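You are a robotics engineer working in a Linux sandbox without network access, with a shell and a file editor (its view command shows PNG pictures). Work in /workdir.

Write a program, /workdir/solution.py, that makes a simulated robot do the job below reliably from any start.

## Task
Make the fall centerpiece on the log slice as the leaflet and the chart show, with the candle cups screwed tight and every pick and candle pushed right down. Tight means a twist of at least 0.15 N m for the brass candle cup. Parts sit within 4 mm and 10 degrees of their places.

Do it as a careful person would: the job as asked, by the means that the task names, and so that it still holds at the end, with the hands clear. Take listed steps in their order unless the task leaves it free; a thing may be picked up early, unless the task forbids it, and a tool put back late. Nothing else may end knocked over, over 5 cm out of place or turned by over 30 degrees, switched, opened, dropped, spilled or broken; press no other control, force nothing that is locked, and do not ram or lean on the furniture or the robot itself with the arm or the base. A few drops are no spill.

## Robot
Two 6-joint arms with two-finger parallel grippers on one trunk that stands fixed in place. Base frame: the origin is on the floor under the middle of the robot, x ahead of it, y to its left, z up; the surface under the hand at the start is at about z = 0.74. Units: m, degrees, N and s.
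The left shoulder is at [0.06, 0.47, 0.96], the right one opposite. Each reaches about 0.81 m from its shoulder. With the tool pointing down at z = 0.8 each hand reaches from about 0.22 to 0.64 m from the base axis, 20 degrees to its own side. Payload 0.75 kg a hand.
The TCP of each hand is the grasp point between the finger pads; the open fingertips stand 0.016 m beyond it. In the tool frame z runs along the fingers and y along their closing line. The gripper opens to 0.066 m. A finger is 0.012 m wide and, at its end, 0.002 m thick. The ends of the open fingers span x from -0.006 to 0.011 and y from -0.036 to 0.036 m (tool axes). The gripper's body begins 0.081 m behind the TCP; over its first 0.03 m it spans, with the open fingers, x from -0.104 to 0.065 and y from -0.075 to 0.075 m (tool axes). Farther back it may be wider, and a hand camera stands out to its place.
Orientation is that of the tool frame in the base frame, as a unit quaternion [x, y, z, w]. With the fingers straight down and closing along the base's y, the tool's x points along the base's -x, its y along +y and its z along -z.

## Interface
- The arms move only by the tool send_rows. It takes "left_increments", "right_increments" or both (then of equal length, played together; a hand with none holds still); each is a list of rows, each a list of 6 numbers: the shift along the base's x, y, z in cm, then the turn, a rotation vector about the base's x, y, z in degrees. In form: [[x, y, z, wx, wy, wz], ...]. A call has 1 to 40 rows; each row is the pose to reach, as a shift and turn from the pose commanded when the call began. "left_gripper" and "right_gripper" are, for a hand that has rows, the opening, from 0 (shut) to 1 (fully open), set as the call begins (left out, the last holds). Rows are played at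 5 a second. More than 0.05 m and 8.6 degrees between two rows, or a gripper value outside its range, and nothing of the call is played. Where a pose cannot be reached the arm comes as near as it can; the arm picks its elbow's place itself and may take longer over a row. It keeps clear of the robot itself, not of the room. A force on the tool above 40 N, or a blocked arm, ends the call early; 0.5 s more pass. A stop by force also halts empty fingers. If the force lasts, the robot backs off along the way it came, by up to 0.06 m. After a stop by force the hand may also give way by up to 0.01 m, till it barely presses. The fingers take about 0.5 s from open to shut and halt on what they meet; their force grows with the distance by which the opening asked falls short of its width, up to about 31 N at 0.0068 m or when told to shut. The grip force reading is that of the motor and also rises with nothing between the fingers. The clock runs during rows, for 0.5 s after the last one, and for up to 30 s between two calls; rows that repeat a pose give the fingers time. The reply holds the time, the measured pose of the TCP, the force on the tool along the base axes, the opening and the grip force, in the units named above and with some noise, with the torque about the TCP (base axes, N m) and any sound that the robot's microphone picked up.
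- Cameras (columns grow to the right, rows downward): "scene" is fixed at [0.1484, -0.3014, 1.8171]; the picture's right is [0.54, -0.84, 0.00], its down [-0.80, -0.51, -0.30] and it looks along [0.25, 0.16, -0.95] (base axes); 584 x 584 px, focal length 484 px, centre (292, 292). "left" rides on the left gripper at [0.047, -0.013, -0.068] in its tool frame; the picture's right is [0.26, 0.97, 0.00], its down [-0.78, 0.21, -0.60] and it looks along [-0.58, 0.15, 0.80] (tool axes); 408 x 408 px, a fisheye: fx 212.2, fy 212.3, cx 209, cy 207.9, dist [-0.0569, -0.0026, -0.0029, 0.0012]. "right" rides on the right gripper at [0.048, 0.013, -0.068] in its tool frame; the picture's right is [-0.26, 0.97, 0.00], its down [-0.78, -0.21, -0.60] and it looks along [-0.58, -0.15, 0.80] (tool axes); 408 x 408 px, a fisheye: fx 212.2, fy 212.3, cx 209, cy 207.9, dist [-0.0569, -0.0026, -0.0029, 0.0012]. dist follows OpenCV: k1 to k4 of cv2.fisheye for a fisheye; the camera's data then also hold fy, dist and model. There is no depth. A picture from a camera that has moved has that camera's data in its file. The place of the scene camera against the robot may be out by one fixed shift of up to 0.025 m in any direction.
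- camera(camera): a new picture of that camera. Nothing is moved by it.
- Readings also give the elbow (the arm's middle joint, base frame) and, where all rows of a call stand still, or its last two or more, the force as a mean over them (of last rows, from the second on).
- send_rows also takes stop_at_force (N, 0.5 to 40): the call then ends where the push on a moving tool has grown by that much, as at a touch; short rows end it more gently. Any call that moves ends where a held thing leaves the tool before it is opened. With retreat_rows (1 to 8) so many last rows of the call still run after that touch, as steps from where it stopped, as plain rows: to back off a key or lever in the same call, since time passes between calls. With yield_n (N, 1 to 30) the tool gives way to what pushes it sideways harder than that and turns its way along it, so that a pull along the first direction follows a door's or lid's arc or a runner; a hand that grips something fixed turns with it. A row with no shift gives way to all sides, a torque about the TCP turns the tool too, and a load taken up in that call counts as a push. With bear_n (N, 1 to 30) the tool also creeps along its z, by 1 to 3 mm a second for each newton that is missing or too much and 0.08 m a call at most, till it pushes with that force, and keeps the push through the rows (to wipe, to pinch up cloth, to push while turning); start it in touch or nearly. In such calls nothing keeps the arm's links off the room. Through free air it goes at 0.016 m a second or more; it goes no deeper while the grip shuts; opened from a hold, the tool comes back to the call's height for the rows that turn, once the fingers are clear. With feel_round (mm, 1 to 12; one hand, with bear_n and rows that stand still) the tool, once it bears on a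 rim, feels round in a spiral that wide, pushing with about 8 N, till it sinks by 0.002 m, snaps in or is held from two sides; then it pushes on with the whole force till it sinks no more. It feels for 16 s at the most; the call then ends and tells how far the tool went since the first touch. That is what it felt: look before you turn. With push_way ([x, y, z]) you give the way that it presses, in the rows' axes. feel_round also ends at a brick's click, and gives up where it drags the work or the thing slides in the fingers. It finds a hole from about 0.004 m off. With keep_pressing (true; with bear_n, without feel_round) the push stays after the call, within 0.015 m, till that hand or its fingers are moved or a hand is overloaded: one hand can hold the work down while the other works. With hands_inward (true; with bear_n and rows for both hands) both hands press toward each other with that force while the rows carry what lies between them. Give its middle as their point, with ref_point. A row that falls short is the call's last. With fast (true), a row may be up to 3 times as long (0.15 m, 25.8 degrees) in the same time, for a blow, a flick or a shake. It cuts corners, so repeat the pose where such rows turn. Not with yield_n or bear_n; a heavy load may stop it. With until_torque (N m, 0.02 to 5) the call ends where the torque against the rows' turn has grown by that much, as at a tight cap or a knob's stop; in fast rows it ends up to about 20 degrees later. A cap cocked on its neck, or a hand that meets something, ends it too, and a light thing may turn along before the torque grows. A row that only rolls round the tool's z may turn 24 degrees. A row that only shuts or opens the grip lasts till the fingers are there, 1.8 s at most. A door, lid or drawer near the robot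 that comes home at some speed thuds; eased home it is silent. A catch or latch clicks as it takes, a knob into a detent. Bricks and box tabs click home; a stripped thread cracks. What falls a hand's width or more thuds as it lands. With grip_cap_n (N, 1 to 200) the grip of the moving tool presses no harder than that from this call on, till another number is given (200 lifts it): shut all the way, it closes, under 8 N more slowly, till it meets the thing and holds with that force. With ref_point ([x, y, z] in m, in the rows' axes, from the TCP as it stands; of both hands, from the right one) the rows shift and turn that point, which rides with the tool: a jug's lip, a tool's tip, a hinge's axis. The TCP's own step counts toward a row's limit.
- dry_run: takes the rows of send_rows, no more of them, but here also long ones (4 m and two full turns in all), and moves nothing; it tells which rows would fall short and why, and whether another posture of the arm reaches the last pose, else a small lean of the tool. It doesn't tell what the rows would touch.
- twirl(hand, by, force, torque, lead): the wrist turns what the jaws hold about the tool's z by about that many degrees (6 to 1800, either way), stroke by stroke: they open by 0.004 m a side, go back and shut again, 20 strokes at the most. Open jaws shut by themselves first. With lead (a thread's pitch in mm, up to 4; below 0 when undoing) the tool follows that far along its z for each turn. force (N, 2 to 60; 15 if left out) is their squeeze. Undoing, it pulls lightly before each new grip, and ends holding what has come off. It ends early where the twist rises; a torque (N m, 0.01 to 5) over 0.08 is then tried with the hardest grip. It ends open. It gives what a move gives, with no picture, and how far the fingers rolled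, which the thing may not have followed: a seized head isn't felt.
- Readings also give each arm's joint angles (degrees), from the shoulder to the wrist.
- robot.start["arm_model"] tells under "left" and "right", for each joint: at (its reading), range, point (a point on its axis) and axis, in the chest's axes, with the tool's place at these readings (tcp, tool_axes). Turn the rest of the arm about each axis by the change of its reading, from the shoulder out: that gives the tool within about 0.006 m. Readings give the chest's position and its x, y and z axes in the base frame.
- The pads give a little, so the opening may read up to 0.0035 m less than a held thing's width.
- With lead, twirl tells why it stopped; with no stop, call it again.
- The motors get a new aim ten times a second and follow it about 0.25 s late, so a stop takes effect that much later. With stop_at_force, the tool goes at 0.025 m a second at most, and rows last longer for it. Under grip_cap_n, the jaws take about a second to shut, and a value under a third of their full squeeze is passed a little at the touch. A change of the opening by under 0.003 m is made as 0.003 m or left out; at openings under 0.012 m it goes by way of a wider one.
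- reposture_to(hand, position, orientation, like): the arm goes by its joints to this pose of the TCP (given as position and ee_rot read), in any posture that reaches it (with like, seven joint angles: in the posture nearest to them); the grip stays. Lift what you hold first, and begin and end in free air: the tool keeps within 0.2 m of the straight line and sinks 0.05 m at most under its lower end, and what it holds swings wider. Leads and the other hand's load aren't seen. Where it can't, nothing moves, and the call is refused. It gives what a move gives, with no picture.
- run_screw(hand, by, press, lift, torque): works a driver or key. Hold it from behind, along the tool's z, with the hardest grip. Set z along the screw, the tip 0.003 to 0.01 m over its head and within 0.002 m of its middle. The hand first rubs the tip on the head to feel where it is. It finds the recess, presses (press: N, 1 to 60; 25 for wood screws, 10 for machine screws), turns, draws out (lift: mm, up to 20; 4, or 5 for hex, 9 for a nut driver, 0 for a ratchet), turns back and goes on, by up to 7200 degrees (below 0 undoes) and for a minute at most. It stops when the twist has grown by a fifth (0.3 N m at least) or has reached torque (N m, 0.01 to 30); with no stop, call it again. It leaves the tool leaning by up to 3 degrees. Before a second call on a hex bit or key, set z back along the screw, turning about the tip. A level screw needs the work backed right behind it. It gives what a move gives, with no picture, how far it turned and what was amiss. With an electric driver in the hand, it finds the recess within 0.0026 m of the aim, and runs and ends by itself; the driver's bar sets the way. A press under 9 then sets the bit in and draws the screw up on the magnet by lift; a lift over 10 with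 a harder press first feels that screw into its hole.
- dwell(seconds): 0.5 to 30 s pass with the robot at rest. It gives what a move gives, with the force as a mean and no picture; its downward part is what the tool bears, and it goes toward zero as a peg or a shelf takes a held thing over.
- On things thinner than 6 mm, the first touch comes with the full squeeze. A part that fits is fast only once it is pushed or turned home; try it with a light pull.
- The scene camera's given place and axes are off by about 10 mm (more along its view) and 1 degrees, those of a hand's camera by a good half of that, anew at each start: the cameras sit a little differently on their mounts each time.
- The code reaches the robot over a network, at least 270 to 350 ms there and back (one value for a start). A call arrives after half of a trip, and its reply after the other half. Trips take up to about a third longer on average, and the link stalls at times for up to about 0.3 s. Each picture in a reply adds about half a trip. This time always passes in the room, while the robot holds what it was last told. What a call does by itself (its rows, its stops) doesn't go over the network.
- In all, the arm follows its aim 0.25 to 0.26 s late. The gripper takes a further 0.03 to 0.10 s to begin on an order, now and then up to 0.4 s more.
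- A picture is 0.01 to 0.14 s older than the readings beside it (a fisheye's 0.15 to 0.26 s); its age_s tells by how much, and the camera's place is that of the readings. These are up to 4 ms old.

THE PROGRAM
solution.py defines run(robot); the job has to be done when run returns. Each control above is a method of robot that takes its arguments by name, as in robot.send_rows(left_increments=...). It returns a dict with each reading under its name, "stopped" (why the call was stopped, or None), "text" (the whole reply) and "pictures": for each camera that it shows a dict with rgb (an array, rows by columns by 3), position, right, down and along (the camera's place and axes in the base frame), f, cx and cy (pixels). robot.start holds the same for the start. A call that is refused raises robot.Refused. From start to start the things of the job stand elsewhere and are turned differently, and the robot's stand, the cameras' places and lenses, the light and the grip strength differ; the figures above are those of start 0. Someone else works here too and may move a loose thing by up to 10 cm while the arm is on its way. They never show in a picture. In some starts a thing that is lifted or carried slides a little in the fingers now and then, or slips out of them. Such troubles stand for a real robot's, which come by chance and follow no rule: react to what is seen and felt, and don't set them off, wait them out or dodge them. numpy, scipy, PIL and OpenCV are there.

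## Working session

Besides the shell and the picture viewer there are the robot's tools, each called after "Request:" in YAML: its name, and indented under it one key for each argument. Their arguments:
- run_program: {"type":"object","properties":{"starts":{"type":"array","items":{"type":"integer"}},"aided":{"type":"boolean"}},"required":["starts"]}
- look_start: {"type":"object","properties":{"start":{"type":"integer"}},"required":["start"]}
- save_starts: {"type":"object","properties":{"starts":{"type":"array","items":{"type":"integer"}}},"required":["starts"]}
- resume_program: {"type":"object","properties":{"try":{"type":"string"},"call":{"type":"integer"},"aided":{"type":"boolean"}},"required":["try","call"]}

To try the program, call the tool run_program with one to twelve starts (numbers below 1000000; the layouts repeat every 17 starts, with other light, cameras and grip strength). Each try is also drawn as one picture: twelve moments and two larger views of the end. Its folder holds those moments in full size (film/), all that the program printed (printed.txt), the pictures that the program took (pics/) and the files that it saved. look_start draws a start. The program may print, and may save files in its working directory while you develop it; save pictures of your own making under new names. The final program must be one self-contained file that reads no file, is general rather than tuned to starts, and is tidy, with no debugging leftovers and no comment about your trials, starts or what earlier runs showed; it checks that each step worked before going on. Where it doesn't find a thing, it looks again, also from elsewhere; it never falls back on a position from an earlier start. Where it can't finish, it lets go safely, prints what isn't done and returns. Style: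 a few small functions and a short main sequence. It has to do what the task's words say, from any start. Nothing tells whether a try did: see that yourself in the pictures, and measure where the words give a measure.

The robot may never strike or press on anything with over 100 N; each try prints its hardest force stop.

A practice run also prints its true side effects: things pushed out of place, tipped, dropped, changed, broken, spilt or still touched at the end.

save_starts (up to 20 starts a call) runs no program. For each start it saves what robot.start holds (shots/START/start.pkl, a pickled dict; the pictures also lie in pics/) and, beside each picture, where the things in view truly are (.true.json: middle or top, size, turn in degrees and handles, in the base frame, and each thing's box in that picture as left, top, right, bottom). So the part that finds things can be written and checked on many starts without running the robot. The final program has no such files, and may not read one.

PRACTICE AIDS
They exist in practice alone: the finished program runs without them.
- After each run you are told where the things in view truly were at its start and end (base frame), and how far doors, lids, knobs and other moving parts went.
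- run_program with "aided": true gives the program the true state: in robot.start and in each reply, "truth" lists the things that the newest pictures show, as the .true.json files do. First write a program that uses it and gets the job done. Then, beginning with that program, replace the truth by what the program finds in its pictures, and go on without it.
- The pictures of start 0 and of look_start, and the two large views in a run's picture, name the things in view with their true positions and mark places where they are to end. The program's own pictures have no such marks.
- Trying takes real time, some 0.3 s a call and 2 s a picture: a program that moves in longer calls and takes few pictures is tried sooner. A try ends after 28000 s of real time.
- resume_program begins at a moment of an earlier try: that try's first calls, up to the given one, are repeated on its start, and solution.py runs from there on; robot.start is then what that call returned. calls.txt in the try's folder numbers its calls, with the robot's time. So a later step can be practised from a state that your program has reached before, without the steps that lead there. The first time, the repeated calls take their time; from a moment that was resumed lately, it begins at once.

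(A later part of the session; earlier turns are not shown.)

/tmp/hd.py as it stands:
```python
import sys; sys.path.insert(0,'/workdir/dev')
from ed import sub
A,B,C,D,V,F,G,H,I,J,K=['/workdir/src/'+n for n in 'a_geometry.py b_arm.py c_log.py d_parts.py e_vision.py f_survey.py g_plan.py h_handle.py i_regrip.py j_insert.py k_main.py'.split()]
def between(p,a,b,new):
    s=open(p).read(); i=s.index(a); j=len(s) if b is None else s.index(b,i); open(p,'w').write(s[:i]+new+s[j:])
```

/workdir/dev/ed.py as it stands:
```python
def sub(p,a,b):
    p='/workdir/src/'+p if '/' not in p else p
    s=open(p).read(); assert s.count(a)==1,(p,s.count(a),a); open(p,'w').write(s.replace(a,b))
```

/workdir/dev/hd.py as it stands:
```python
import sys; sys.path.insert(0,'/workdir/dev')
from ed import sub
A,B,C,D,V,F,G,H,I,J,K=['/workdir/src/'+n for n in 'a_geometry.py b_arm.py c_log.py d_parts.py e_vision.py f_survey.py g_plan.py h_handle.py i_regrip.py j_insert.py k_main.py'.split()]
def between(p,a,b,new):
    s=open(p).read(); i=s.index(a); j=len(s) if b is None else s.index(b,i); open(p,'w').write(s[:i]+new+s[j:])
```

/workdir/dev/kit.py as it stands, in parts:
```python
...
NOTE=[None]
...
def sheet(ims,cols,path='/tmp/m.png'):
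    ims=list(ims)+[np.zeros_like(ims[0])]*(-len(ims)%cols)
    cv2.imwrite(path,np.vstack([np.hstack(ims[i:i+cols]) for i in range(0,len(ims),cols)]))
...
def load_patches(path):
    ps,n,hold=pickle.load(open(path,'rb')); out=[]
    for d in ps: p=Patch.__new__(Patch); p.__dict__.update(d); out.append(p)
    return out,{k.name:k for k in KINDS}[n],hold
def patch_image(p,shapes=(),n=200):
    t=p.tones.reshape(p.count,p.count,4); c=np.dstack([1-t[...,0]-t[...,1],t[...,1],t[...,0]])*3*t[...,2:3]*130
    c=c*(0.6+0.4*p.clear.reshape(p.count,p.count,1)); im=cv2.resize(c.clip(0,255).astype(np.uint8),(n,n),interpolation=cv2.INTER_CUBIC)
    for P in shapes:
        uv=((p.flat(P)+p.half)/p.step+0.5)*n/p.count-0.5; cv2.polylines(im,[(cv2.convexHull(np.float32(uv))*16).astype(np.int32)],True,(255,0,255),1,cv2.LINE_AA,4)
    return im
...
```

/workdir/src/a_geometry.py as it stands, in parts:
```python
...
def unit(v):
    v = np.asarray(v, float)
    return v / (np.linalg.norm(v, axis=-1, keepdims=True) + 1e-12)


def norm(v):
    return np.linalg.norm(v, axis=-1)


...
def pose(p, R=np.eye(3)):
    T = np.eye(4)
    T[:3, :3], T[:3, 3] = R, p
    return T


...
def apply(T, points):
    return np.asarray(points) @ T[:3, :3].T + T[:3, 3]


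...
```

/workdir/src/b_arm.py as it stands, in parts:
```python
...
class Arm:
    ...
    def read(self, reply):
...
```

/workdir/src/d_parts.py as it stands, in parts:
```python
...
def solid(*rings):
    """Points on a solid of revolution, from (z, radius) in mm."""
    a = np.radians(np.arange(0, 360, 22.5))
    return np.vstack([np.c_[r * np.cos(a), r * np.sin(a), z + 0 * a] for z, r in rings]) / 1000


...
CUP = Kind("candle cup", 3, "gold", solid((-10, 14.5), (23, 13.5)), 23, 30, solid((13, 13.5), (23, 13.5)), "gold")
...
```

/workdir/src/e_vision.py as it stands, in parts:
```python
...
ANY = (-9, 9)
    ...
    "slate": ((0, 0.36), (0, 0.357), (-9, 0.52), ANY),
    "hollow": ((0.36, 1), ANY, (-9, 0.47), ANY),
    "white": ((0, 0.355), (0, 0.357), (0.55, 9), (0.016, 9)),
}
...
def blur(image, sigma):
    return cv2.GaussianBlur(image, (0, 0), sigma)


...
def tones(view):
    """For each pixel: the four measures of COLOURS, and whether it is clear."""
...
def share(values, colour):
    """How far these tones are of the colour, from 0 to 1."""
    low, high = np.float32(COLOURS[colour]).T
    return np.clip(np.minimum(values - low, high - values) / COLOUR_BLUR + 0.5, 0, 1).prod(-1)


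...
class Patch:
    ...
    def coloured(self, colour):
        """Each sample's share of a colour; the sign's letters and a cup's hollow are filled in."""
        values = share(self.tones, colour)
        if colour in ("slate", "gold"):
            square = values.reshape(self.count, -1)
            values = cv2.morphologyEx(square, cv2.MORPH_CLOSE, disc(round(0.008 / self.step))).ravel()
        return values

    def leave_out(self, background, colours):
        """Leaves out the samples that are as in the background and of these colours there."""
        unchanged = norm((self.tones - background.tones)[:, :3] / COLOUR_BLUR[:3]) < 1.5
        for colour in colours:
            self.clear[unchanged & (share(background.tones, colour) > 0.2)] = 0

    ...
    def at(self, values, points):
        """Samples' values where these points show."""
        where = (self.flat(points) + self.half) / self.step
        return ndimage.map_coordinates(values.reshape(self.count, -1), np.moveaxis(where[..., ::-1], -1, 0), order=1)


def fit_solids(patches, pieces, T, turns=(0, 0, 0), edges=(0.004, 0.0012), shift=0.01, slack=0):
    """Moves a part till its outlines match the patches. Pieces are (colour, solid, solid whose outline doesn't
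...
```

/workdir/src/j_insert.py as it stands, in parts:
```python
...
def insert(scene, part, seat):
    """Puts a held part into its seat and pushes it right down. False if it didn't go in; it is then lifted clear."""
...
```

```bash
cd /workdir && python3 cnotes.py 032_start13 | cut -c1-420; echo; sed -n 40,62p runs/032_start15/notes.txt | cut -c1-210; sed -n 5,14p runs/032_start15/notes.txt | cut -c1-210
```

```text
== 032_start13
 #160
4 cup R c0 w27 H88(1,0,0|0) p(0.5,-0.1,-5) P-5 Sr45/0 creep1068:0.20 ok #258
33 cup R c1 w27 H85(2,0,-1|10) p(0.5,0.6,-5) P-5 Sr45/0 creep1068:0.14 creep1080:0.28 OOR ok #366
67 cup R c0 t93/3 w27 H88(2,-1,-1|2) p(0.5,-0.4,-5) P-5 Sr45/0 creep1080:0.22 ok #473
96 sign L c21 t76/9 !!98 sign is not where it was #547
102 sign L c20 t76/7 w5 H78(3,-1,0|14) REGRIP tug2.3 tug1.5 H88(2,0,2|34) REGRIP tug0.6 tug3.6 H80(0,-1,0|39) . p(-0.6,0.6,-12) P-18 t84/5 ok #693
139 pumpkin R c0 w40 H96(0,1,1|0) p(-0.2,-0.3,-13) P-20 ok #753
153 pumpkin R c10 w40 H95(1,0,-1|29) p(0.7,0.2,-12) P-20 ok #803
167 pumpkin R c0 w39 H95(0,0,-2|15) p(0.5,-0.0,-13) P-18 ok #855
181 pumpkin L c2 t95/3 w41 H97(1,-1,3|13) p(-0.5,-0.7,-12) P-22 ok #924
195 red rose R c12 w39 H92(3,0,0|67) REGRIP tug0.5 !!208  be passed from hand to hand #1054
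212 red rose R c16 w42 H90(2,-1,-2|59) REGRIP tug1.5 tug0.7 H92(1,0,-3|2) p(0.1,0.1,-13) P-20 t90/4 ok #1145
237 red rose L c15 t92/3 w25 H92(-1,1,-4|31) p(0.3,-0.1,-12) P-23 t91/3 ok #1210
251 white rose R c0 w38 H91(3,1,2|3) p(0.7,-0.9,-12) P-19 t71/3 ok #1265
265 white rose R c2 t90/4 w28 H94(1,0,7|10) p(0.2,0.7,-12) P-20 t86/4 ok #1319
279 hydrangea R c0 w36 H89(0,0,4|2) p(-1.2,-0.2,-15) P-20 t97/3 ok #1375
293 hydrangea L halt c16 w31 H93(-1,0,3|16) p(-1.2,1.5,-15) P-22
305 hydrangea R c0 w32 H94(1,0,-1|2) p(0.7,0.2,-12) P-21 ok #1506
319 pine cone R c0 w40 H97(1,1,6|2) p(-0.5,-0.7,-13) P-20 t73/3 ok #1563
333 pine cone L c4 w41 H96(1,1,1|22) p(-0.5,0.3,-12) P-23 ok #1630
347 candle L halt c22 t90/7 w18 H96(4,0,-8|36) REGRIP tug3.6 tug0.4 !!364  be passed from hand to hand #1761
368 candle L halt c22 t92/11 !!370 candle is not where it was #1832
374 candle L halt c22 t92/10 !!376 candle is not where it was #1903
380 candle L halt c22 t93/8 !!382 candle is not where it was #1974
386 candle L halt c22 t91/8 !!388 candle is not where it was #2045
392 candle L halt c22 t92/10 !!394 candle is not where it was #2116

SNAP 328 t=739 cpu=28
plan candle cup right  [2.2 inf]
  there: likeness 0.92 change [2.2 0.4 0. ]
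  at part p [ 250.9 -366.2  762.5] tilt 6.6 F [-0.2  0.1  0.4] Tq [-0.03, 0.04, 0.0] w 0.0473 0.1 
  gripped p [ 250.4 -366.4  762.4] tilt 6.7 F [ 1.3 -0.6  5.2] Tq [-0.03, 0.04, 0.0] w 0.027 24.3 
  lifted p [ 249.8 -367.3  801.5] tilt 7.1 F [-0.6 -0.9 -2.3] Tq [0.02, -0.04, -0.02] w 0.027 23.7 
  pre [ 1.1  0.3 -0.4] [-0.115 -0.004  0.993]
   slack -0.2 mm
  hold: likeness 0.93 centre [ 3.8 -0.4 -4.5] tip [-0.8  0.6 18. ] axis [-0.202  0.045  0.978]
  holes [ 0  1  6 12] [-1.1 -0.4 -4.6]
  poke [-0.2  0.1  3.7] p [415.1 -97.8 801.5] tilt 12.0 F [-1.6 -1.6  5.6] Tq [-0.06, 0.05, -0.04] w 0.027 24.3 
  poke [-1.1  0.9  3.8] p [414.3 -97.1 801.6] tilt 12.2 F [-0.5 -1.4  5.9] Tq [-0.1, 0.08, -0.02] w 0.027 23.7 
  poke [ 0.7 -0.8 -1.1] p [415.8 -98.7 796.8] tilt 11.5 F [-0.2 -1.2  5.8] Tq [-0.06, 0.01, 0.04] w 0.027 24.3 
  poke [1.2 2.4 4.1] p [416.3 -95.8 801.9] tilt 12.1 F [-2.1 -2.1  5.8] Tq [-0.12, 0.1, 0.01] w 0.027 23.8 
  poke [ 0.  -1.5 -1.1] p [415.2 -99.4 796.8] tilt 11.6 F [ 0.  -0.7  7.3] Tq [-0.07, 0.04, -0.03] w 0.027 23.5 
  poke [2.4 1.  3.7] p [417.4 -97.1 801.5] tilt 11.8 F [-0.1  0.   5.7] Tq [-0.08, 0.14, 0.0] w 0.027 23.8 
  poke [-0.5  3.1  3.9] p [414.5 -95.1 801.7] tilt 12.2 F [-1.9 -1.6  6.4] Tq [-0.13, 0.09, -0.04] w 0.027 23.7 
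  poke [-2.   1.3  3.7] p [413.2 -96.7 801.5] tilt 12.0 F [ 1.9 -0.4  5.6] Tq [0.03, -0.05, -0.01] w 0.027 24.1 
  poke [ 0.9 -1.6  3.7] p [415.8 -99.5 801.5] tilt 11.0 F [-3.4 -1.6  7.6] Tq [-0.07, 0.2, 0.0] w 0.027 24.1 
  poke [0.8 3.2 3.7] p [415.7 -95.1 801.5] tilt 12.1 F [-3.7 -4.1  8. ] Tq [-0.1, 0.13, 0.01] w 0.027 24.0 
   slack 0.1 mm
  hold: likeness 0.92 centre [ 5.5 -0.3 -4. ] tip [-1.3  0.7 17.9] axis [-0.296  0.047  0.954]
  holes [ 0  1  6  7 12] [-0.6 -1.2  1.3]
SNAP 161 t=341 cpu=17
plan candle cup right  [3.1 inf]
  there: likeness 0.95 change [ 0.6 -0.5  0. ]
  at part p [ 230.6 -213.5  762.5] tilt 14.9 F [-0.4  0.8  0.7] Tq [-0.08, 0.01, -0.03] w 0.047 0.1 
  gripped p [ 229.8 -214.3  762.2] tilt 15.1 F [0.  0.  2.1] Tq [0.06, -0.09, 0.02] w 0.0272 23.8 
  lifted p [ 227.7 -215.2  800.8] tilt 15.5 F [ 0.  0. -3.] Tq [0.05, -0.01, 0.0] w 0.0273 23.7 
  pre [ 0.5 -0.3 -0.4] [-0.256 -0.008  0.967]
   slack -0.8 mm
  hold: likeness 0.84 centre [ 2.5  0.4 -3.3] tip [-5.   0.3 18.4] axis [-0.33  -0.003  0.944]
  holes [ 0  3  4  6  7  8  9 10 11 12] [-0.  -0.3 -0.5]
```

```bash
cd /workdir && cat /tmp/pk.py; sed -n 34,56p runs/032_start0/notes.txt | cut -c1-210; cat /tmp/pv.py; cat dev/truth.py
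```

```text
import sys,re
L=open('runs/%s/notes.txt'%sys.argv[1]).read().split('\n'); out=''
for i in range(int(sys.argv[2]),int(sys.argv[3])):
    l=L[i]; n=[float(x) for x in re.findall(r'-?\d+\.?\d*',l)]
    if l.startswith('  poke'): out+=' (%.1f %.1f %.1f F%d)'%(*n[:3],n[9])
    elif l.startswith(('  hold','  holes','  slack','   slack','  pre')): out+='\n'+re.sub(r'\s+',' ',l)
print(out)
SNAP 256 t=642 cpu=17
plan candle cup right  [20.3  inf 32.3 32.3 32.3]
  there: likeness 0.97 change [-0.4  0.4  0. ]
  at part p [ 210.8 -415.4  763.3] tilt 24.7 F [0.2 0.3 1.7] Tq [-0.02, -0.01, 0.01] w 0.0467 0.0 
  gripped p [ 210.  -415.7  762.8] tilt 24.9 F [-0.2  0.9  2.7] Tq [-0.06, 0.02, -0.03] w 0.0266 30.7 
  lifted p [ 209.5 -415.6  802.4] tilt 25.1 F [-0.2  0.5 -3.7] Tq [0.0, -0.02, 0.0] w 0.0266 30.9 
  pre [ 0.1 -0.5  0.3] [-0.418 -0.004  0.909]
   slack 5.1 mm
  hold: likeness 0.74 centre [-1.2  2.2 -1.2] tip [-4.9  1.3 21.5] axis [-0.161 -0.037  0.986]
  holes [ 0  1  5  6  7 12] [-1.8 -1.1 -4.5]
  poke [0.8 1.6 1.5] p [ 343.3 -154.2  803.4] tilt 9.9 F [-0.9 -1.9  7.3] Tq [-0.09, 0.03, 0.01] w 0.0262 29.7 
  poke [-0.9  0.8  1.8] p [ 341.8 -154.8  803.6] tilt 9.4 F [-1.6 -0.8  7.8] Tq [-0.01, -0.03, -0.07] w 0.0262 29.6 
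  poke [ 2.1 -0.5  1.9] p [ 344.5 -156.   803.7] tilt 9.2 F [0.2 0.4 6.4] Tq [-0.01, 0.02, 0.04] w 0.0262 29.3 
  poke [1.4 2.5 1.2] p [ 343.8 -153.1  803.1] tilt 9.5 F [-0.7 -1.   5.4] Tq [0.01, -0.01, 0.0] w 0.0262 29.4 
  poke [-0.1 -1.   2.2] p [ 342.5 -156.4  804.1] tilt 8.6 F [-3.4 -1.8  7.5] Tq [-0.05, 0.06, 0.02] w 0.0262 29.3 
  poke [3.7 0.8 1.8] p [ 346.1 -154.7  803.6] tilt 9.2 F [-1.2  0.2  6.1] Tq [-0.04, 0.05, 0.03] w 0.0262 29.7 
  poke [-0.6  3.2  1. ] p [ 342.1 -152.3  802.9] tilt 8.9 F [-0.6 -0.3  7.5] Tq [-0.08, 0.04, -0.06] w 0.0261 28.8 
  poke [-2.3  1.3  1.5] p [ 340.6 -153.9  803.4] tilt 8.1 F [-2.  -0.7  6.8] Tq [-0.04, 0.06, -0.01] w 0.0261 29.3 
  poke [ 2.9 -1.1  2.2] p [ 345.6 -156.2  804.1] tilt 7.9 F [-2.  -1.2  7.9] Tq [-0.03, 0.08, -0.02] w 0.0261 29.2 
  poke [2.5 4.5 0.6] p [ 345.2 -150.9  802.5] tilt 8.7 F [-1.6 -0.6  5.6] Tq [-0.08, 0.07, -0.02] w 0.0261 29.3 
   slack 5.1 mm
  hold: likeness 0.76 centre [-2.   1.5 -1.3] tip [-6.1  1.7 21.3] axis [-0.181  0.009  0.984]
  holes [0 1 5 6 7 8] [-0.1  0.2 -0.7]
import sys; sys.path.insert(0,'/workdir/dev')
from kit import *
ims=[]
for f in sys.argv[1:]:
    ps,k,h=load_patches(f)
    try: h2=fit_hold(ps,k,h)
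    except Trouble as e: print(e); h2=h
    ims+=[patch_image(p,[apply(h2,k.foot),apply(h2,k.head),apply(h2,solid((1000*k.tip[2],2.5)))],220) for p in ps]
sheet(ims,5)
import json,glob,numpy as np
def things(s):
    out=[]
    for f in sorted(glob.glob(f'/workdir/shots/{s%17}/pics/*.true.json')):
        d=json.load(open(f))
        for k,v in d.items():
            if isinstance(v,list):
                for t in v:
                    if isinstance(t,dict) and 'centre' in t and not any(u['name']==t['name'] and np.linalg.norm(np.subtract(u['centre'],t['centre']))<0.004 for u in out): out.append(t)
    return out
```

```bash
cd /workdir && ls runs/032_start0/patch*.pkl | head -20 && python3 /tmp/pv.py runs/032_start0/patch01.pkl runs/032_start0/patch02.pkl runs/032_start0/patch07.pkl runs/032_start15/patch02.pkl && grep -c . runs/032_start0/notes.txt && for s in 0 9 13 15; do echo $s $(grep slack runs/032_start$s/notes.txt | awk '{print $2}' | tr '\n' ' '); done
```

```text
runs/032_start0/patch01.pkl
runs/032_start0/patch02.pkl
runs/032_start0/patch03.pkl
runs/032_start0/patch04.pkl
runs/032_start0/patch05.pkl
runs/032_start0/patch06.pkl
runs/032_start0/patch07.pkl
runs/032_start0/patch08.pkl
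runs/032_start0/patch09.pkl
runs/032_start0/patch10.pkl
   slack 2.6 mm
  hold: likeness 0.73 centre [ 1.8  1.4 -1.2] tip [-0.3  0.5 21.7] axis [-0.09  -0.041  0.995]
   slack 5.1 mm
  hold: likeness 0.74 centre [-1.2  2.2 -1.2] tip [-4.9  1.3 21.5] axis [-0.161 -0.037  0.986]
   slack 4.2 mm
  hold: likeness 0.77 centre [-0.5  2.8 -2.1] tip [ 1.9  2.3 20.7] axis [ 0.104 -0.021  0.994]
   slack -0.2 mm
  hold: likeness 0.93 centre [ 3.8 -0.4 -4.5] tip [-0.8  0.6 18. ] axis [-0.202  0.045  0.978]
229
0 2.6 5.1 5.1 5.0 5.7 3.9 4.2 -1.3 -1.6 -1.5
9 0.3 0.5 0.0 -0.2 0.6 0.4 0.5 0.4 0.4 0.5 0.1 0.4 0.5 0.7 0.6 0.5 0.6 0.5 0.7 0.5
13 3.9 4.0 4.2 3.4 3.0 2.6 3.4 3.6 3.5 3.3 3.3 3.1 3.4 2.2 3.5 3.4 3.4 3.2 3.3 3.5 3.2 3.2
15 -0.8 -0.2 0.1 -0.0 0.4 -0.0 -0.3 -0.2 0.2 0.2 -0.2 -0.2 -1.6 -1.6 -0.6 -0.8 -0.8 -0.2 -0.9 -0.8 -0.5 -0.8 -0.8 -0.6 -0.6 -0.9 -0.6 -1.0 -1.4 -0.5 -1.5
```

View /tmp/m.png

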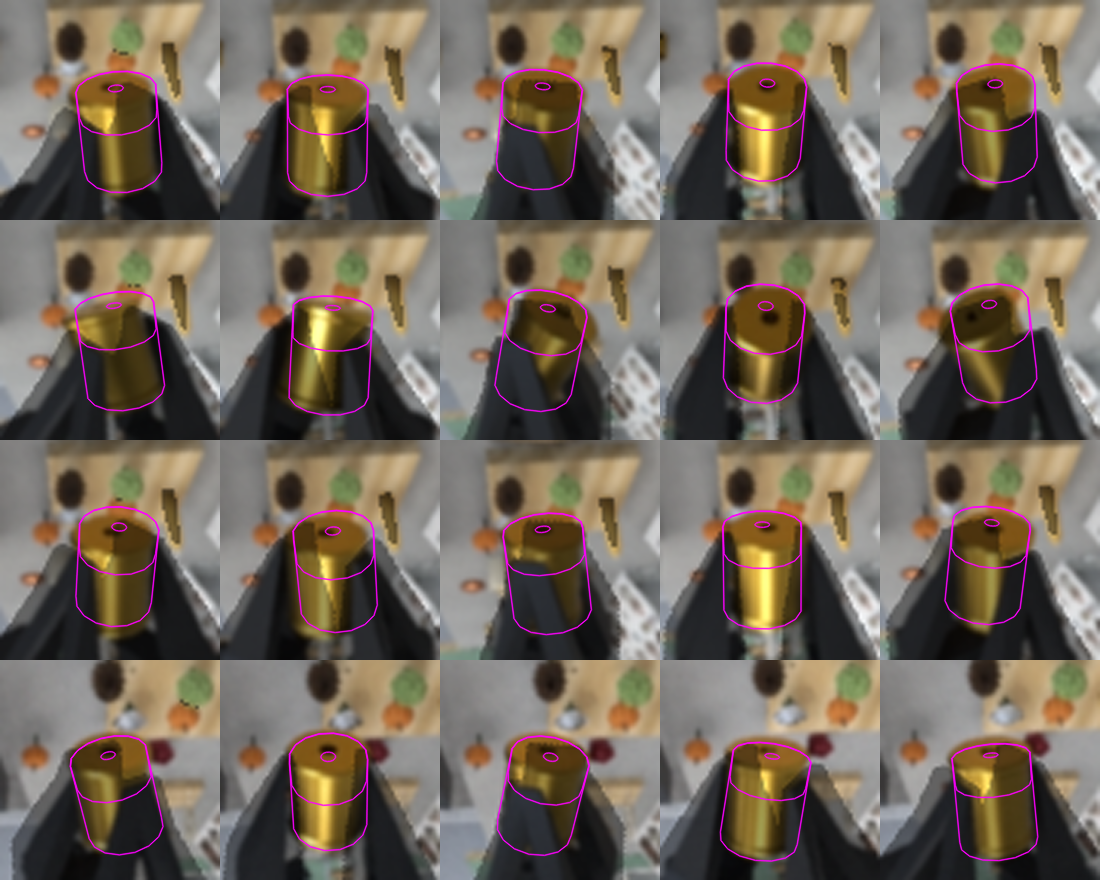

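```bash
cd /workdir && cat > /tmp/pv2.py <<'E'
import sys; sys.path.insert(0,'/workdir/dev')
from kit import *
ims=[]
g=lambda v,p:cv2.cvtColor(cv2.resize((255*v.reshape(p.count,-1)).clip(0,255).astype(np.uint8),(180,180),interpolation=cv2.INTER_NEAREST),cv2.COLOR_GRAY2BGR)
for f in sys.argv[1:]:
    ps,k,h=load_patches(f)
    ims+=[patch_image(p,[],180) for p in ps]
    ims+=[np.dstack([g(p.coloured('hollow'),p)[...,0],g(p.coloured('gold'),p)[...,0],g(1-p.clear,p)[...,0]//2]) for p in ps]
    p=ps[3]; print(p.tones.reshape(72,72,4)[24:40:3,30:44:4,:3].round(2).reshape(6,-1))
sheet(ims,5)
E
python3 /tmp/pv2.py runs/032_start0/patch02.pkl runs/032_start15/patch02.pkl runs/032_start13/patch02.pkl
```

```text
[[0.53 0.37 0.5  0.54 0.38 0.49 0.54 0.37 0.49 0.54 0.36 0.52]
 [0.54 0.37 0.48 0.54 0.37 0.49 0.54 0.37 0.48 0.54 0.37 0.48]
 [0.55 0.37 0.48 0.59 0.36 0.22 0.56 0.37 0.32 0.54 0.37 0.48]
 [0.54 0.37 0.49 0.57 0.36 0.24 0.55 0.37 0.32 0.54 0.38 0.48]
 [0.55 0.37 0.48 0.54 0.37 0.49 0.54 0.37 0.49 0.54 0.37 0.48]
 [0.54 0.38 0.49 0.54 0.37 0.48 0.54 0.37 0.49 0.54 0.37 0.48]]
[[0.36 0.33 1.2  0.37 0.33 1.19 0.37 0.34 1.27 0.35 0.33 1.29]
 [0.5  0.35 0.75 0.5  0.35 0.71 0.5  0.35 0.76 0.47 0.34 0.8 ]
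 [0.51 0.36 0.75 0.53 0.36 0.49 0.51 0.35 0.69 0.52 0.35 0.71]
 [0.51 0.36 0.73 0.51 0.36 0.75 0.52 0.36 0.72 0.51 0.36 0.72]
 [0.47 0.38 1.14 0.46 0.38 1.19 0.5  0.38 0.63 0.48 0.38 0.59]
 [0.47 0.38 1.27 0.45 0.39 1.51 0.5  0.38 0.59 0.48 0.38 0.52]]
[[0.5  0.37 0.53 0.51 0.37 0.54 0.51 0.37 0.5  0.51 0.37 0.54]
 [0.51 0.37 0.53 0.51 0.37 0.53 0.55 0.38 0.27 0.53 0.38 0.4 ]
 [0.51 0.37 0.52 0.51 0.37 0.53 0.51 0.37 0.54 0.52 0.37 0.55]
 [0.46 0.38 0.78 0.47 0.39 0.77 0.52 0.38 0.54 0.52 0.37 0.54]
 [0.47 0.38 0.75 0.45 0.38 1.19 0.44 0.38 1.24 0.48 0.38 0.76]
 [0.48 0.38 0.67 0.47 0.38 1.08 0.42 0.38 1.51 0.48 0.38 0.82]]
```

View /tmp/m.png

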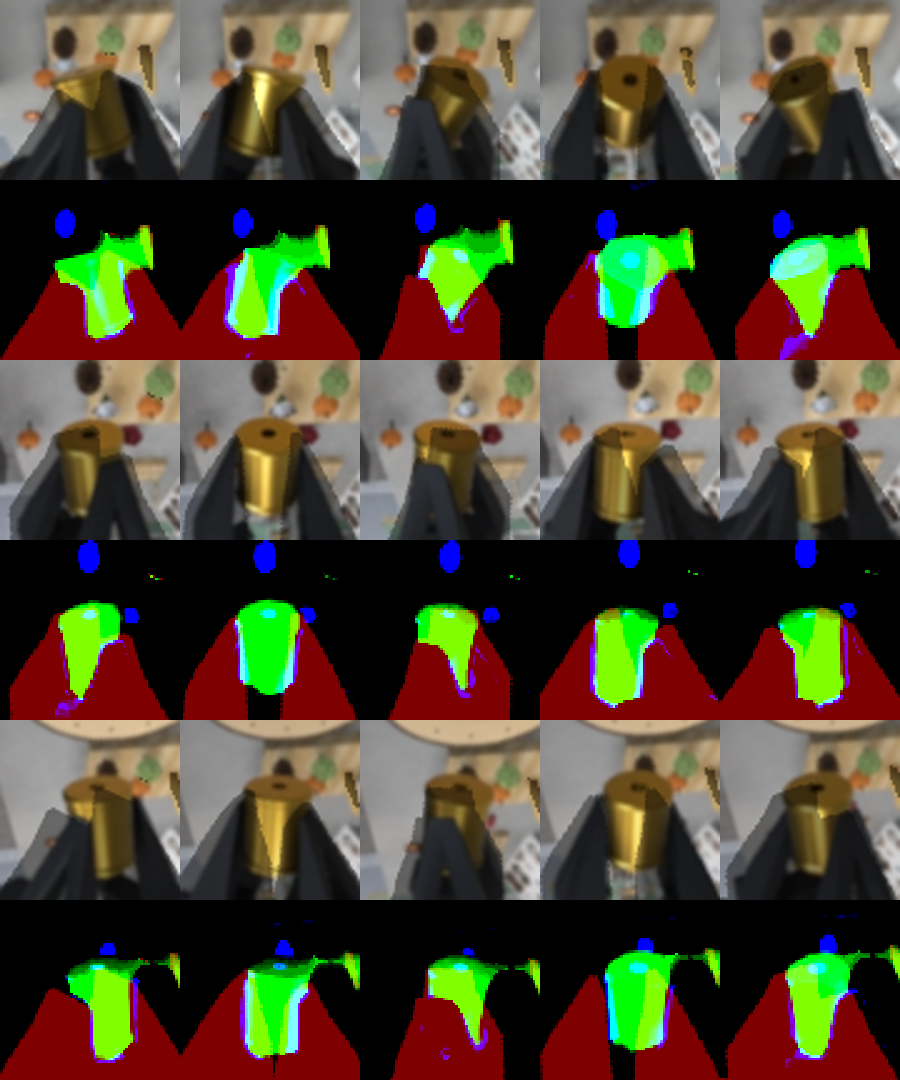

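```bash
cd /workdir && python3 - <<'E'
import re,numpy as np
num=lambda s:[float(x) for x in re.findall(r'-?\d+\.?\d*',s)]
for s in (0,9,13,15):
    L=open('runs/032_start%d/notes.txt'%s).read().split('\n'); out=''
    for i,l in enumerate(L):
        if l.startswith('  taker shut'):
            w=float(l.split(' w ')[1].split()[0]); g=float(l.split(' w ')[1].split()[1]); t=L[i+1]
            F0=np.array(num(l[l.index('F ['):])[:3]); F1=np.array(num(t[t.index('F ['):])[:3]); F2=np.array(num(L[i+2][L[i+2].index('F ['):])[:3])
            out+=' w%.1f/t%.1f/F%.0f,%.0f'%(1000*w,num(t)[0],np.linalg.norm(F1-F0),np.linalg.norm(F2))
    print(s,out)
    out=''
    for i,l in enumerate(L):
        if l.startswith('plan'): name=l[5:9]+('R' if 'right' in l else 'L'); dz=None
        if l.startswith('  pre'): pre=num(l); first=True
        if l.startswith('  hold') and first: h=num(l); dz=pre[2]-h[3]; first=False
        if l.startswith('  regrip'): name+='*'
        if l.startswith('  pushed'): out+=' %s %.1f/%.1f'%(name.replace(' ',''),dz,num(l)[2])
    print('   ',out)
E
```

```text
0  w2.9/t2.3/F6,1 w5.0/t1.8/F6,2
     candR 0.5/-3.8 candR 0.7/-4.2 candL 1.4/-3.3 signL* 0.3/-18.1
9  w1.5/t1.9/F3,5 w18.1/t1.7/F5,3 w1.9/t0.7/F6,2 w18.1/t2.8/F4,3 w1.9/t2.6/F7,4 w34.0/t0.7/F8,4 w1.9/t4.2/F5,5 w40.0/t1.4/F7,1 w1.9/t3.5/F3,3 w40.3/t0.6/F7,2 w1.9/t2.8/F6,3 w32.9/t2.9/F7,5 w1.5/t3.8/F3,4 w32.9/t1.5/F6,2
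     candR 0.5/-2.3 candR -1.4/-3.9 candL 2.5/-2.6 signL 0.7/-18.0 pumpR 2.5/-19.0 pumpL 3.7/-18.0 pumpR 5.8/-19.1 pumpL 2.5/-18.0 redR* 6.9/-18.7 redL* 4.3/-20.3 whitR 1.2/-18.7 whitL -0.1/-18.4 hydrR -1.7/-18.9
13  w3.2/t2.3/F6,2 w4.8/t1.5/F8,2 w2.9/t0.6/F7,2 w4.8/t3.6/F3,4 w2.1/t0.5/F6,1 w1.9/t1.5/F4,3 w18.1/t0.7/F7,2 w19.5/t3.6/F3,2 w18.9/t0.4/F8,3
     candR 0.3/-5.4 candR 0.1/-4.6 candR 0.1/-4.9 signL** 0.7/-18.1 pumpR 1.3/-20.4 pumpR 4.1/-19.7 pumpR 5.1/-17.7 pumpL 0.3/-21.7 redR* 5.1/-19.7 redL 6.3/-22.7 whitR 0.5/-19.1 whitR -3.1/-19.8 hydrR -1.6/-20.3 hydrL -0.8/-21.7 hydrR 2.7/-20.9 pineR -3.2/-20.1 pineL 0.9/-22.6
15  w4.8/t4.1/F2,4 w41.7/t1.8/F6,3 w2.0/t1.2/F6,3 w34.3/t2.7/F5,3
     candR 2.9/-2.4 candR 4.5/-1.6 candL 4.0/-3.0 signL 4.3/-18.0 pumpR 3.8/-17.2 pumpL 1.7/-17.5 pumpR 4.8/-16.6 pumpL* -1.9/-16.9 redR* 6.3/-16.7 redL -1.3/-18.2 whitR 0.5/-16.7 whitL -4.0/-16.5 hydrR 2.2/-17.0 hydrL -0.7/-18.3 pineR 2.1/-17.1 pineL 2.7/-16.7 candL 2.0/-18.9 candR 0.6/-18.0 candL 3.7/-18.1
```

```bash
cd /workdir && cp -r src /tmp/src_032 && cat > /tmp/cup1.py <<'E'
import sys,glob; sys.path.insert(0,'/workdir/dev')
from kit import *
import kit
kit.NOTE[0]=open('/dev/null','w')
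def pit(p):
    light=blur(np.log(p.tones[:,2].reshape(p.count,-1)+0.05),0.0012/p.step)
    (yy,yx),(xy,xx)=(np.gradient(g) for g in np.gradient(light))
    low=(xx+yy)/2-np.hypot((xx-yy)/2,xy)
    return np.clip(low.ravel()/p.step**2*1e-6/0.03,0,1)*(p.tones[:,0]>0.45)
ims=[]
for f in sys.argv[1:]:
    ps,k,h=load_patches(f)
    ims+=[np.vstack([patch_image(p,[],150),cv2.cvtColor(cv2.resize((255*pit(p).reshape(72,72)).astype(np.uint8),(150,150)),cv2.COLOR_GRAY2BGR)]) for p in ps]
sheet(ims,10)
E
python3 /tmp/cup1.py runs/032_start0/patch0[128].pkl runs/032_start15/patch0[12].pkl runs/032_start9/patch0[13].pkl runs/032_start13/patch02.pkl
```

```text
(no output)
```

View /tmp/m.png

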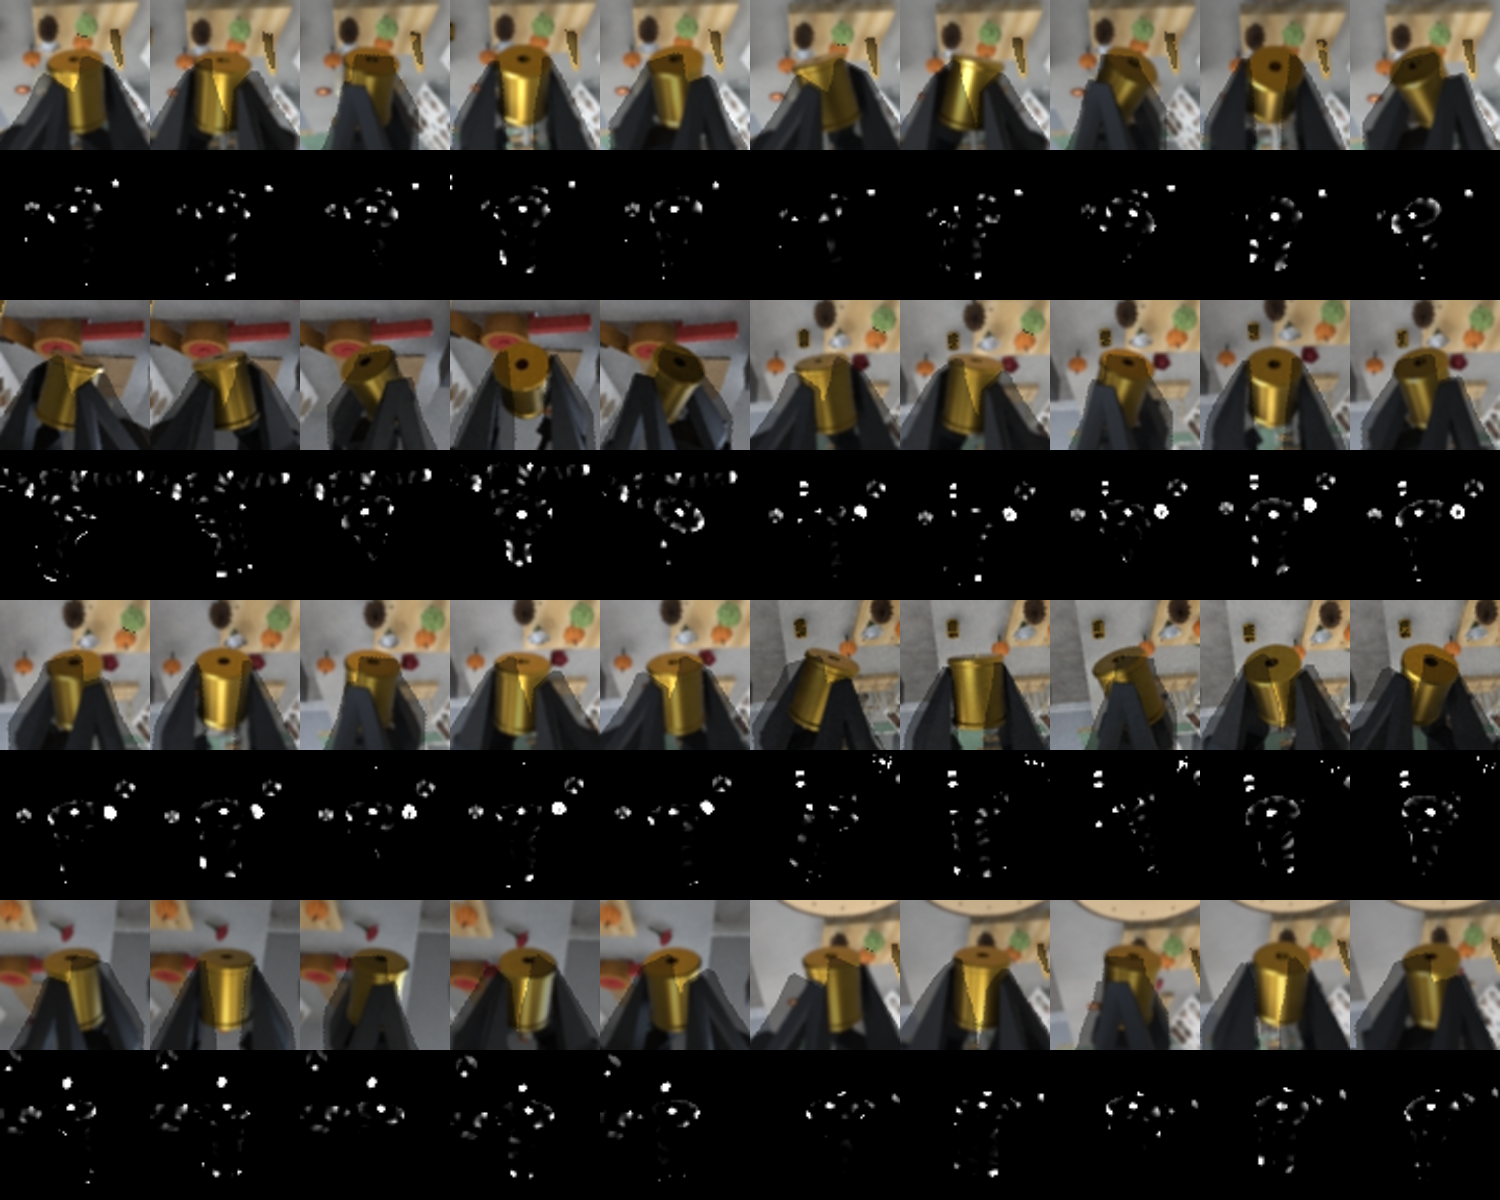

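```bash
cd /workdir && cat > /tmp/e1.py <<'E'
exec(open('/workdir/dev/hd.py').read())
sub(V,'''    "hollow": ((0.36, 1), ANY, (-9, 0.47), ANY),
''','''    "brass": ((0.425, 1), (0.335, 1), ANY, ANY),
''')
sub(V,'''    def leave_out(self''','''    def pits(self):
        """How far each sample is the middle of a small dark spot on brass."""
        light = blur(np.log(self.tones[:, 2].reshape(self.count, -1) + 0.05), 0.0012 / self.step)
        (yy, _), (xy, xx) = (np.gradient(slope) for slope in np.gradient(light))
        curve = ((xx + yy) / 2 - np.hypot((xx - yy) / 2, xy)).ravel() * (0.001 / self.step) ** 2
        return np.sqrt(np.maximum(curve, 0)) * share(self.tones, "brass")

    def leave_out(self''')
E
python3 /tmp/e1.py; cat > /tmp/cup2.py <<'E'
import sys,glob; sys.path.insert(0,'/workdir/dev')
from kit import *
import kit
kit.NOTE[0]=open('/dev/null','w')
def fit_cup(patches,hold):
    T,like=fit_solids(patches,[("brass",CUP.body,None)],hold,(5,5,0),(0.003,0.0015),shift=0.005,slack=0.004)
    tip=apply(T,CUP.tip); best=np.r_[tip,0]
    facing=[(p,p.pits()*np.clip(5*unit(p.eye-tip)@T[:3,2],0,1)) for p in patches]
    for step,spans in ((0.001,(4,4,4,7)),(0.0002,(5,5,5,5))):
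        tries=best+step*np.stack(np.meshgrid(*[np.arange(-n,n+1) for n in spans]),-1).reshape(-1,4)
        score=sum(p.at(v,tries[:,:3]+tries[:,3:]*p.axes[0]) for p,v in facing)
        score=score-0.02*norm(tries[:,:3]-tip)/0.001*0.3
        best=tries[score.argmax()]
    return T,like,best,score.max()
ims=[]
for f in sys.argv[1:]:
    ps,k,h=load_patches(f)
    if k is not CUP: continue
    T,like,best,sc=fit_cup(ps,h)
    print(f[9:-4],'prior',(1e3*apply(h,CUP.tip)).round(1),h[:2,2].round(2),'outline',(1e3*apply(T,CUP.tip)).round(1),T[:2,2].round(2),'%.2f'%like,'hole',(1e3*best).round(1),'%.2f'%sc)
    ims+=[patch_image(p,[apply(T,CUP.body)+best[3]*p.axes[0],apply(pose(best[:3],T[:3,:3]),solid((0,2.5)))+best[3]*p.axes[0]],150) for p in ps]
sheet(ims,10)
E
python3 /tmp/cup2.py runs/032_start0/patch0[12378].pkl runs/032_start15/patch0[1267].pkl runs/032_start15/patch1[23].pkl runs/032_start9/patch0[123].pkl runs/032_start13/patch0[123].pkl
```

```text
start0/patch01 prior [-3.9  0.  22.1] [-0.12  0.  ] outline [-1.9  0.1 21.4] [-0.11 -0.  ] 0.93 hole [-1.3 -0.3 21.8 -1.6] 1.19
start0/patch02 prior [-9.5 -0.1 21.2] [-0.42 -0.  ] outline [-9.9  0.1 19.2] [-0.44  0.01] 0.88 hole [-11.1  -0.3  19.2  -0.8] 0.81
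start0/patch03 prior [-4.9  1.3 21.5] [-0.16 -0.04] outline [-10.9   0.1  18.8] [-0.4   0.03] 0.87 hole [-9.9 -0.5 20.  -1. ] 0.60
start0/patch07 prior [-0.3 -0.  21.6] [-0. -0.] outline [ 1.5  0.3 19.5] [0.   0.02] 0.92 hole [ 1.7 -0.3 19.1 -0.6] 1.34
start0/patch08 prior [-9.2  0.1 19.9] [-0.42  0.  ] outline [-8.8 -1.6 18.4] [-0.48 -0.08] 0.83 hole [-7.6 -1.2 18.8 -1.4] 0.49
start15/patch01 prior [-5.4 -0.2 21.9] [-0.26 -0.01] outline [-5.1  0.2 18.8] [-0.3   0.01] 0.95 hole [-5.7 -1.  20.  -0.4] 1.10
start15/patch02 prior [-1.6 -0.1 22.5] [-0.11 -0.  ] outline [-0.2  0.1 19.7] [-0.13  0.02] 0.98 hole [-0.4 -0.7 19.5 -1. ] 1.14
start15/patch06 prior [-1.3  1.  17.9] [-0.34  0.04] outline [-1.6  0.7 19.2] [-0.34  0.07] 0.95 hole [-1.2 -0.3 19.8 -1.8] 0.81
start15/patch07 prior [-1.8 -0.2 22.5] [-0.01 -0.01] outline [ 0.3 -0.1 18.9] [-0.05 -0.01] 0.95 hole [ 0.5 -0.5 19.1 -0.6] 1.36
start15/patch12 prior [ 0.7 -0.1 22.4] [ 0.01 -0.01] outline [ 1.9 -0.4 19.5] [ 0.   -0.01] 0.96 hole [ 1.5  0.2 19.7 -1.2] 1.31
start15/patch13 prior [ 3.9 -0.1 22.8] [ 0.13 -0.01] outline [ 4.2 -0.7 20.5] [ 0.08 -0.05] 0.90 hole [ 5.4 -0.1 19.3 -1.2] 0.60
start9/patch01 prior [ 7.7  0.1 20.9] [0.35 0.01] outline [ 7.8 -0.1 19.6] [ 0.38 -0.02] 0.98 hole [ 8.8  0.9 20.8  0. ] 0.89
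start9/patch02 prior [-0.2  0.  22.8] [-0.  0.] outline [ 1.2  0.  24.7] [ 0.01 -0.  ] 0.95 hole [ 0.6 -0.2 24.7  0.2] 1.11
start9/patch03 prior [ 3.4  0.1 21.9] [0.12 0.  ] outline [ 4.1  0.2 20.1] [0.13 0.01] 0.96 hole [ 4.3 -0.8 21.3  0.2] 1.07
start13/patch01 prior [-1.   0.2 23.2] [0.   0.01] outline [ 0.6  0.5 24.1] [0.   0.02] 0.88 hole [ 1.  -0.3 23.5  2.8] 1.20
start13/patch02 prior [-2.7 -0.2 22.3] [-0.12 -0.01] outline [-2.   0.4 23.7] [-0.12  0.04] 0.92 hole [-1.8  0.4 23.7  3. ] 1.14
start13/patch03 prior [ 0.8 -0.1 21.9] [ 0.01 -0.  ] outline [ 2.4  0.3 23.1] [0.03 0.04] 0.89 hole [ 2.4 -0.3 22.9  2.4] 1.18
```

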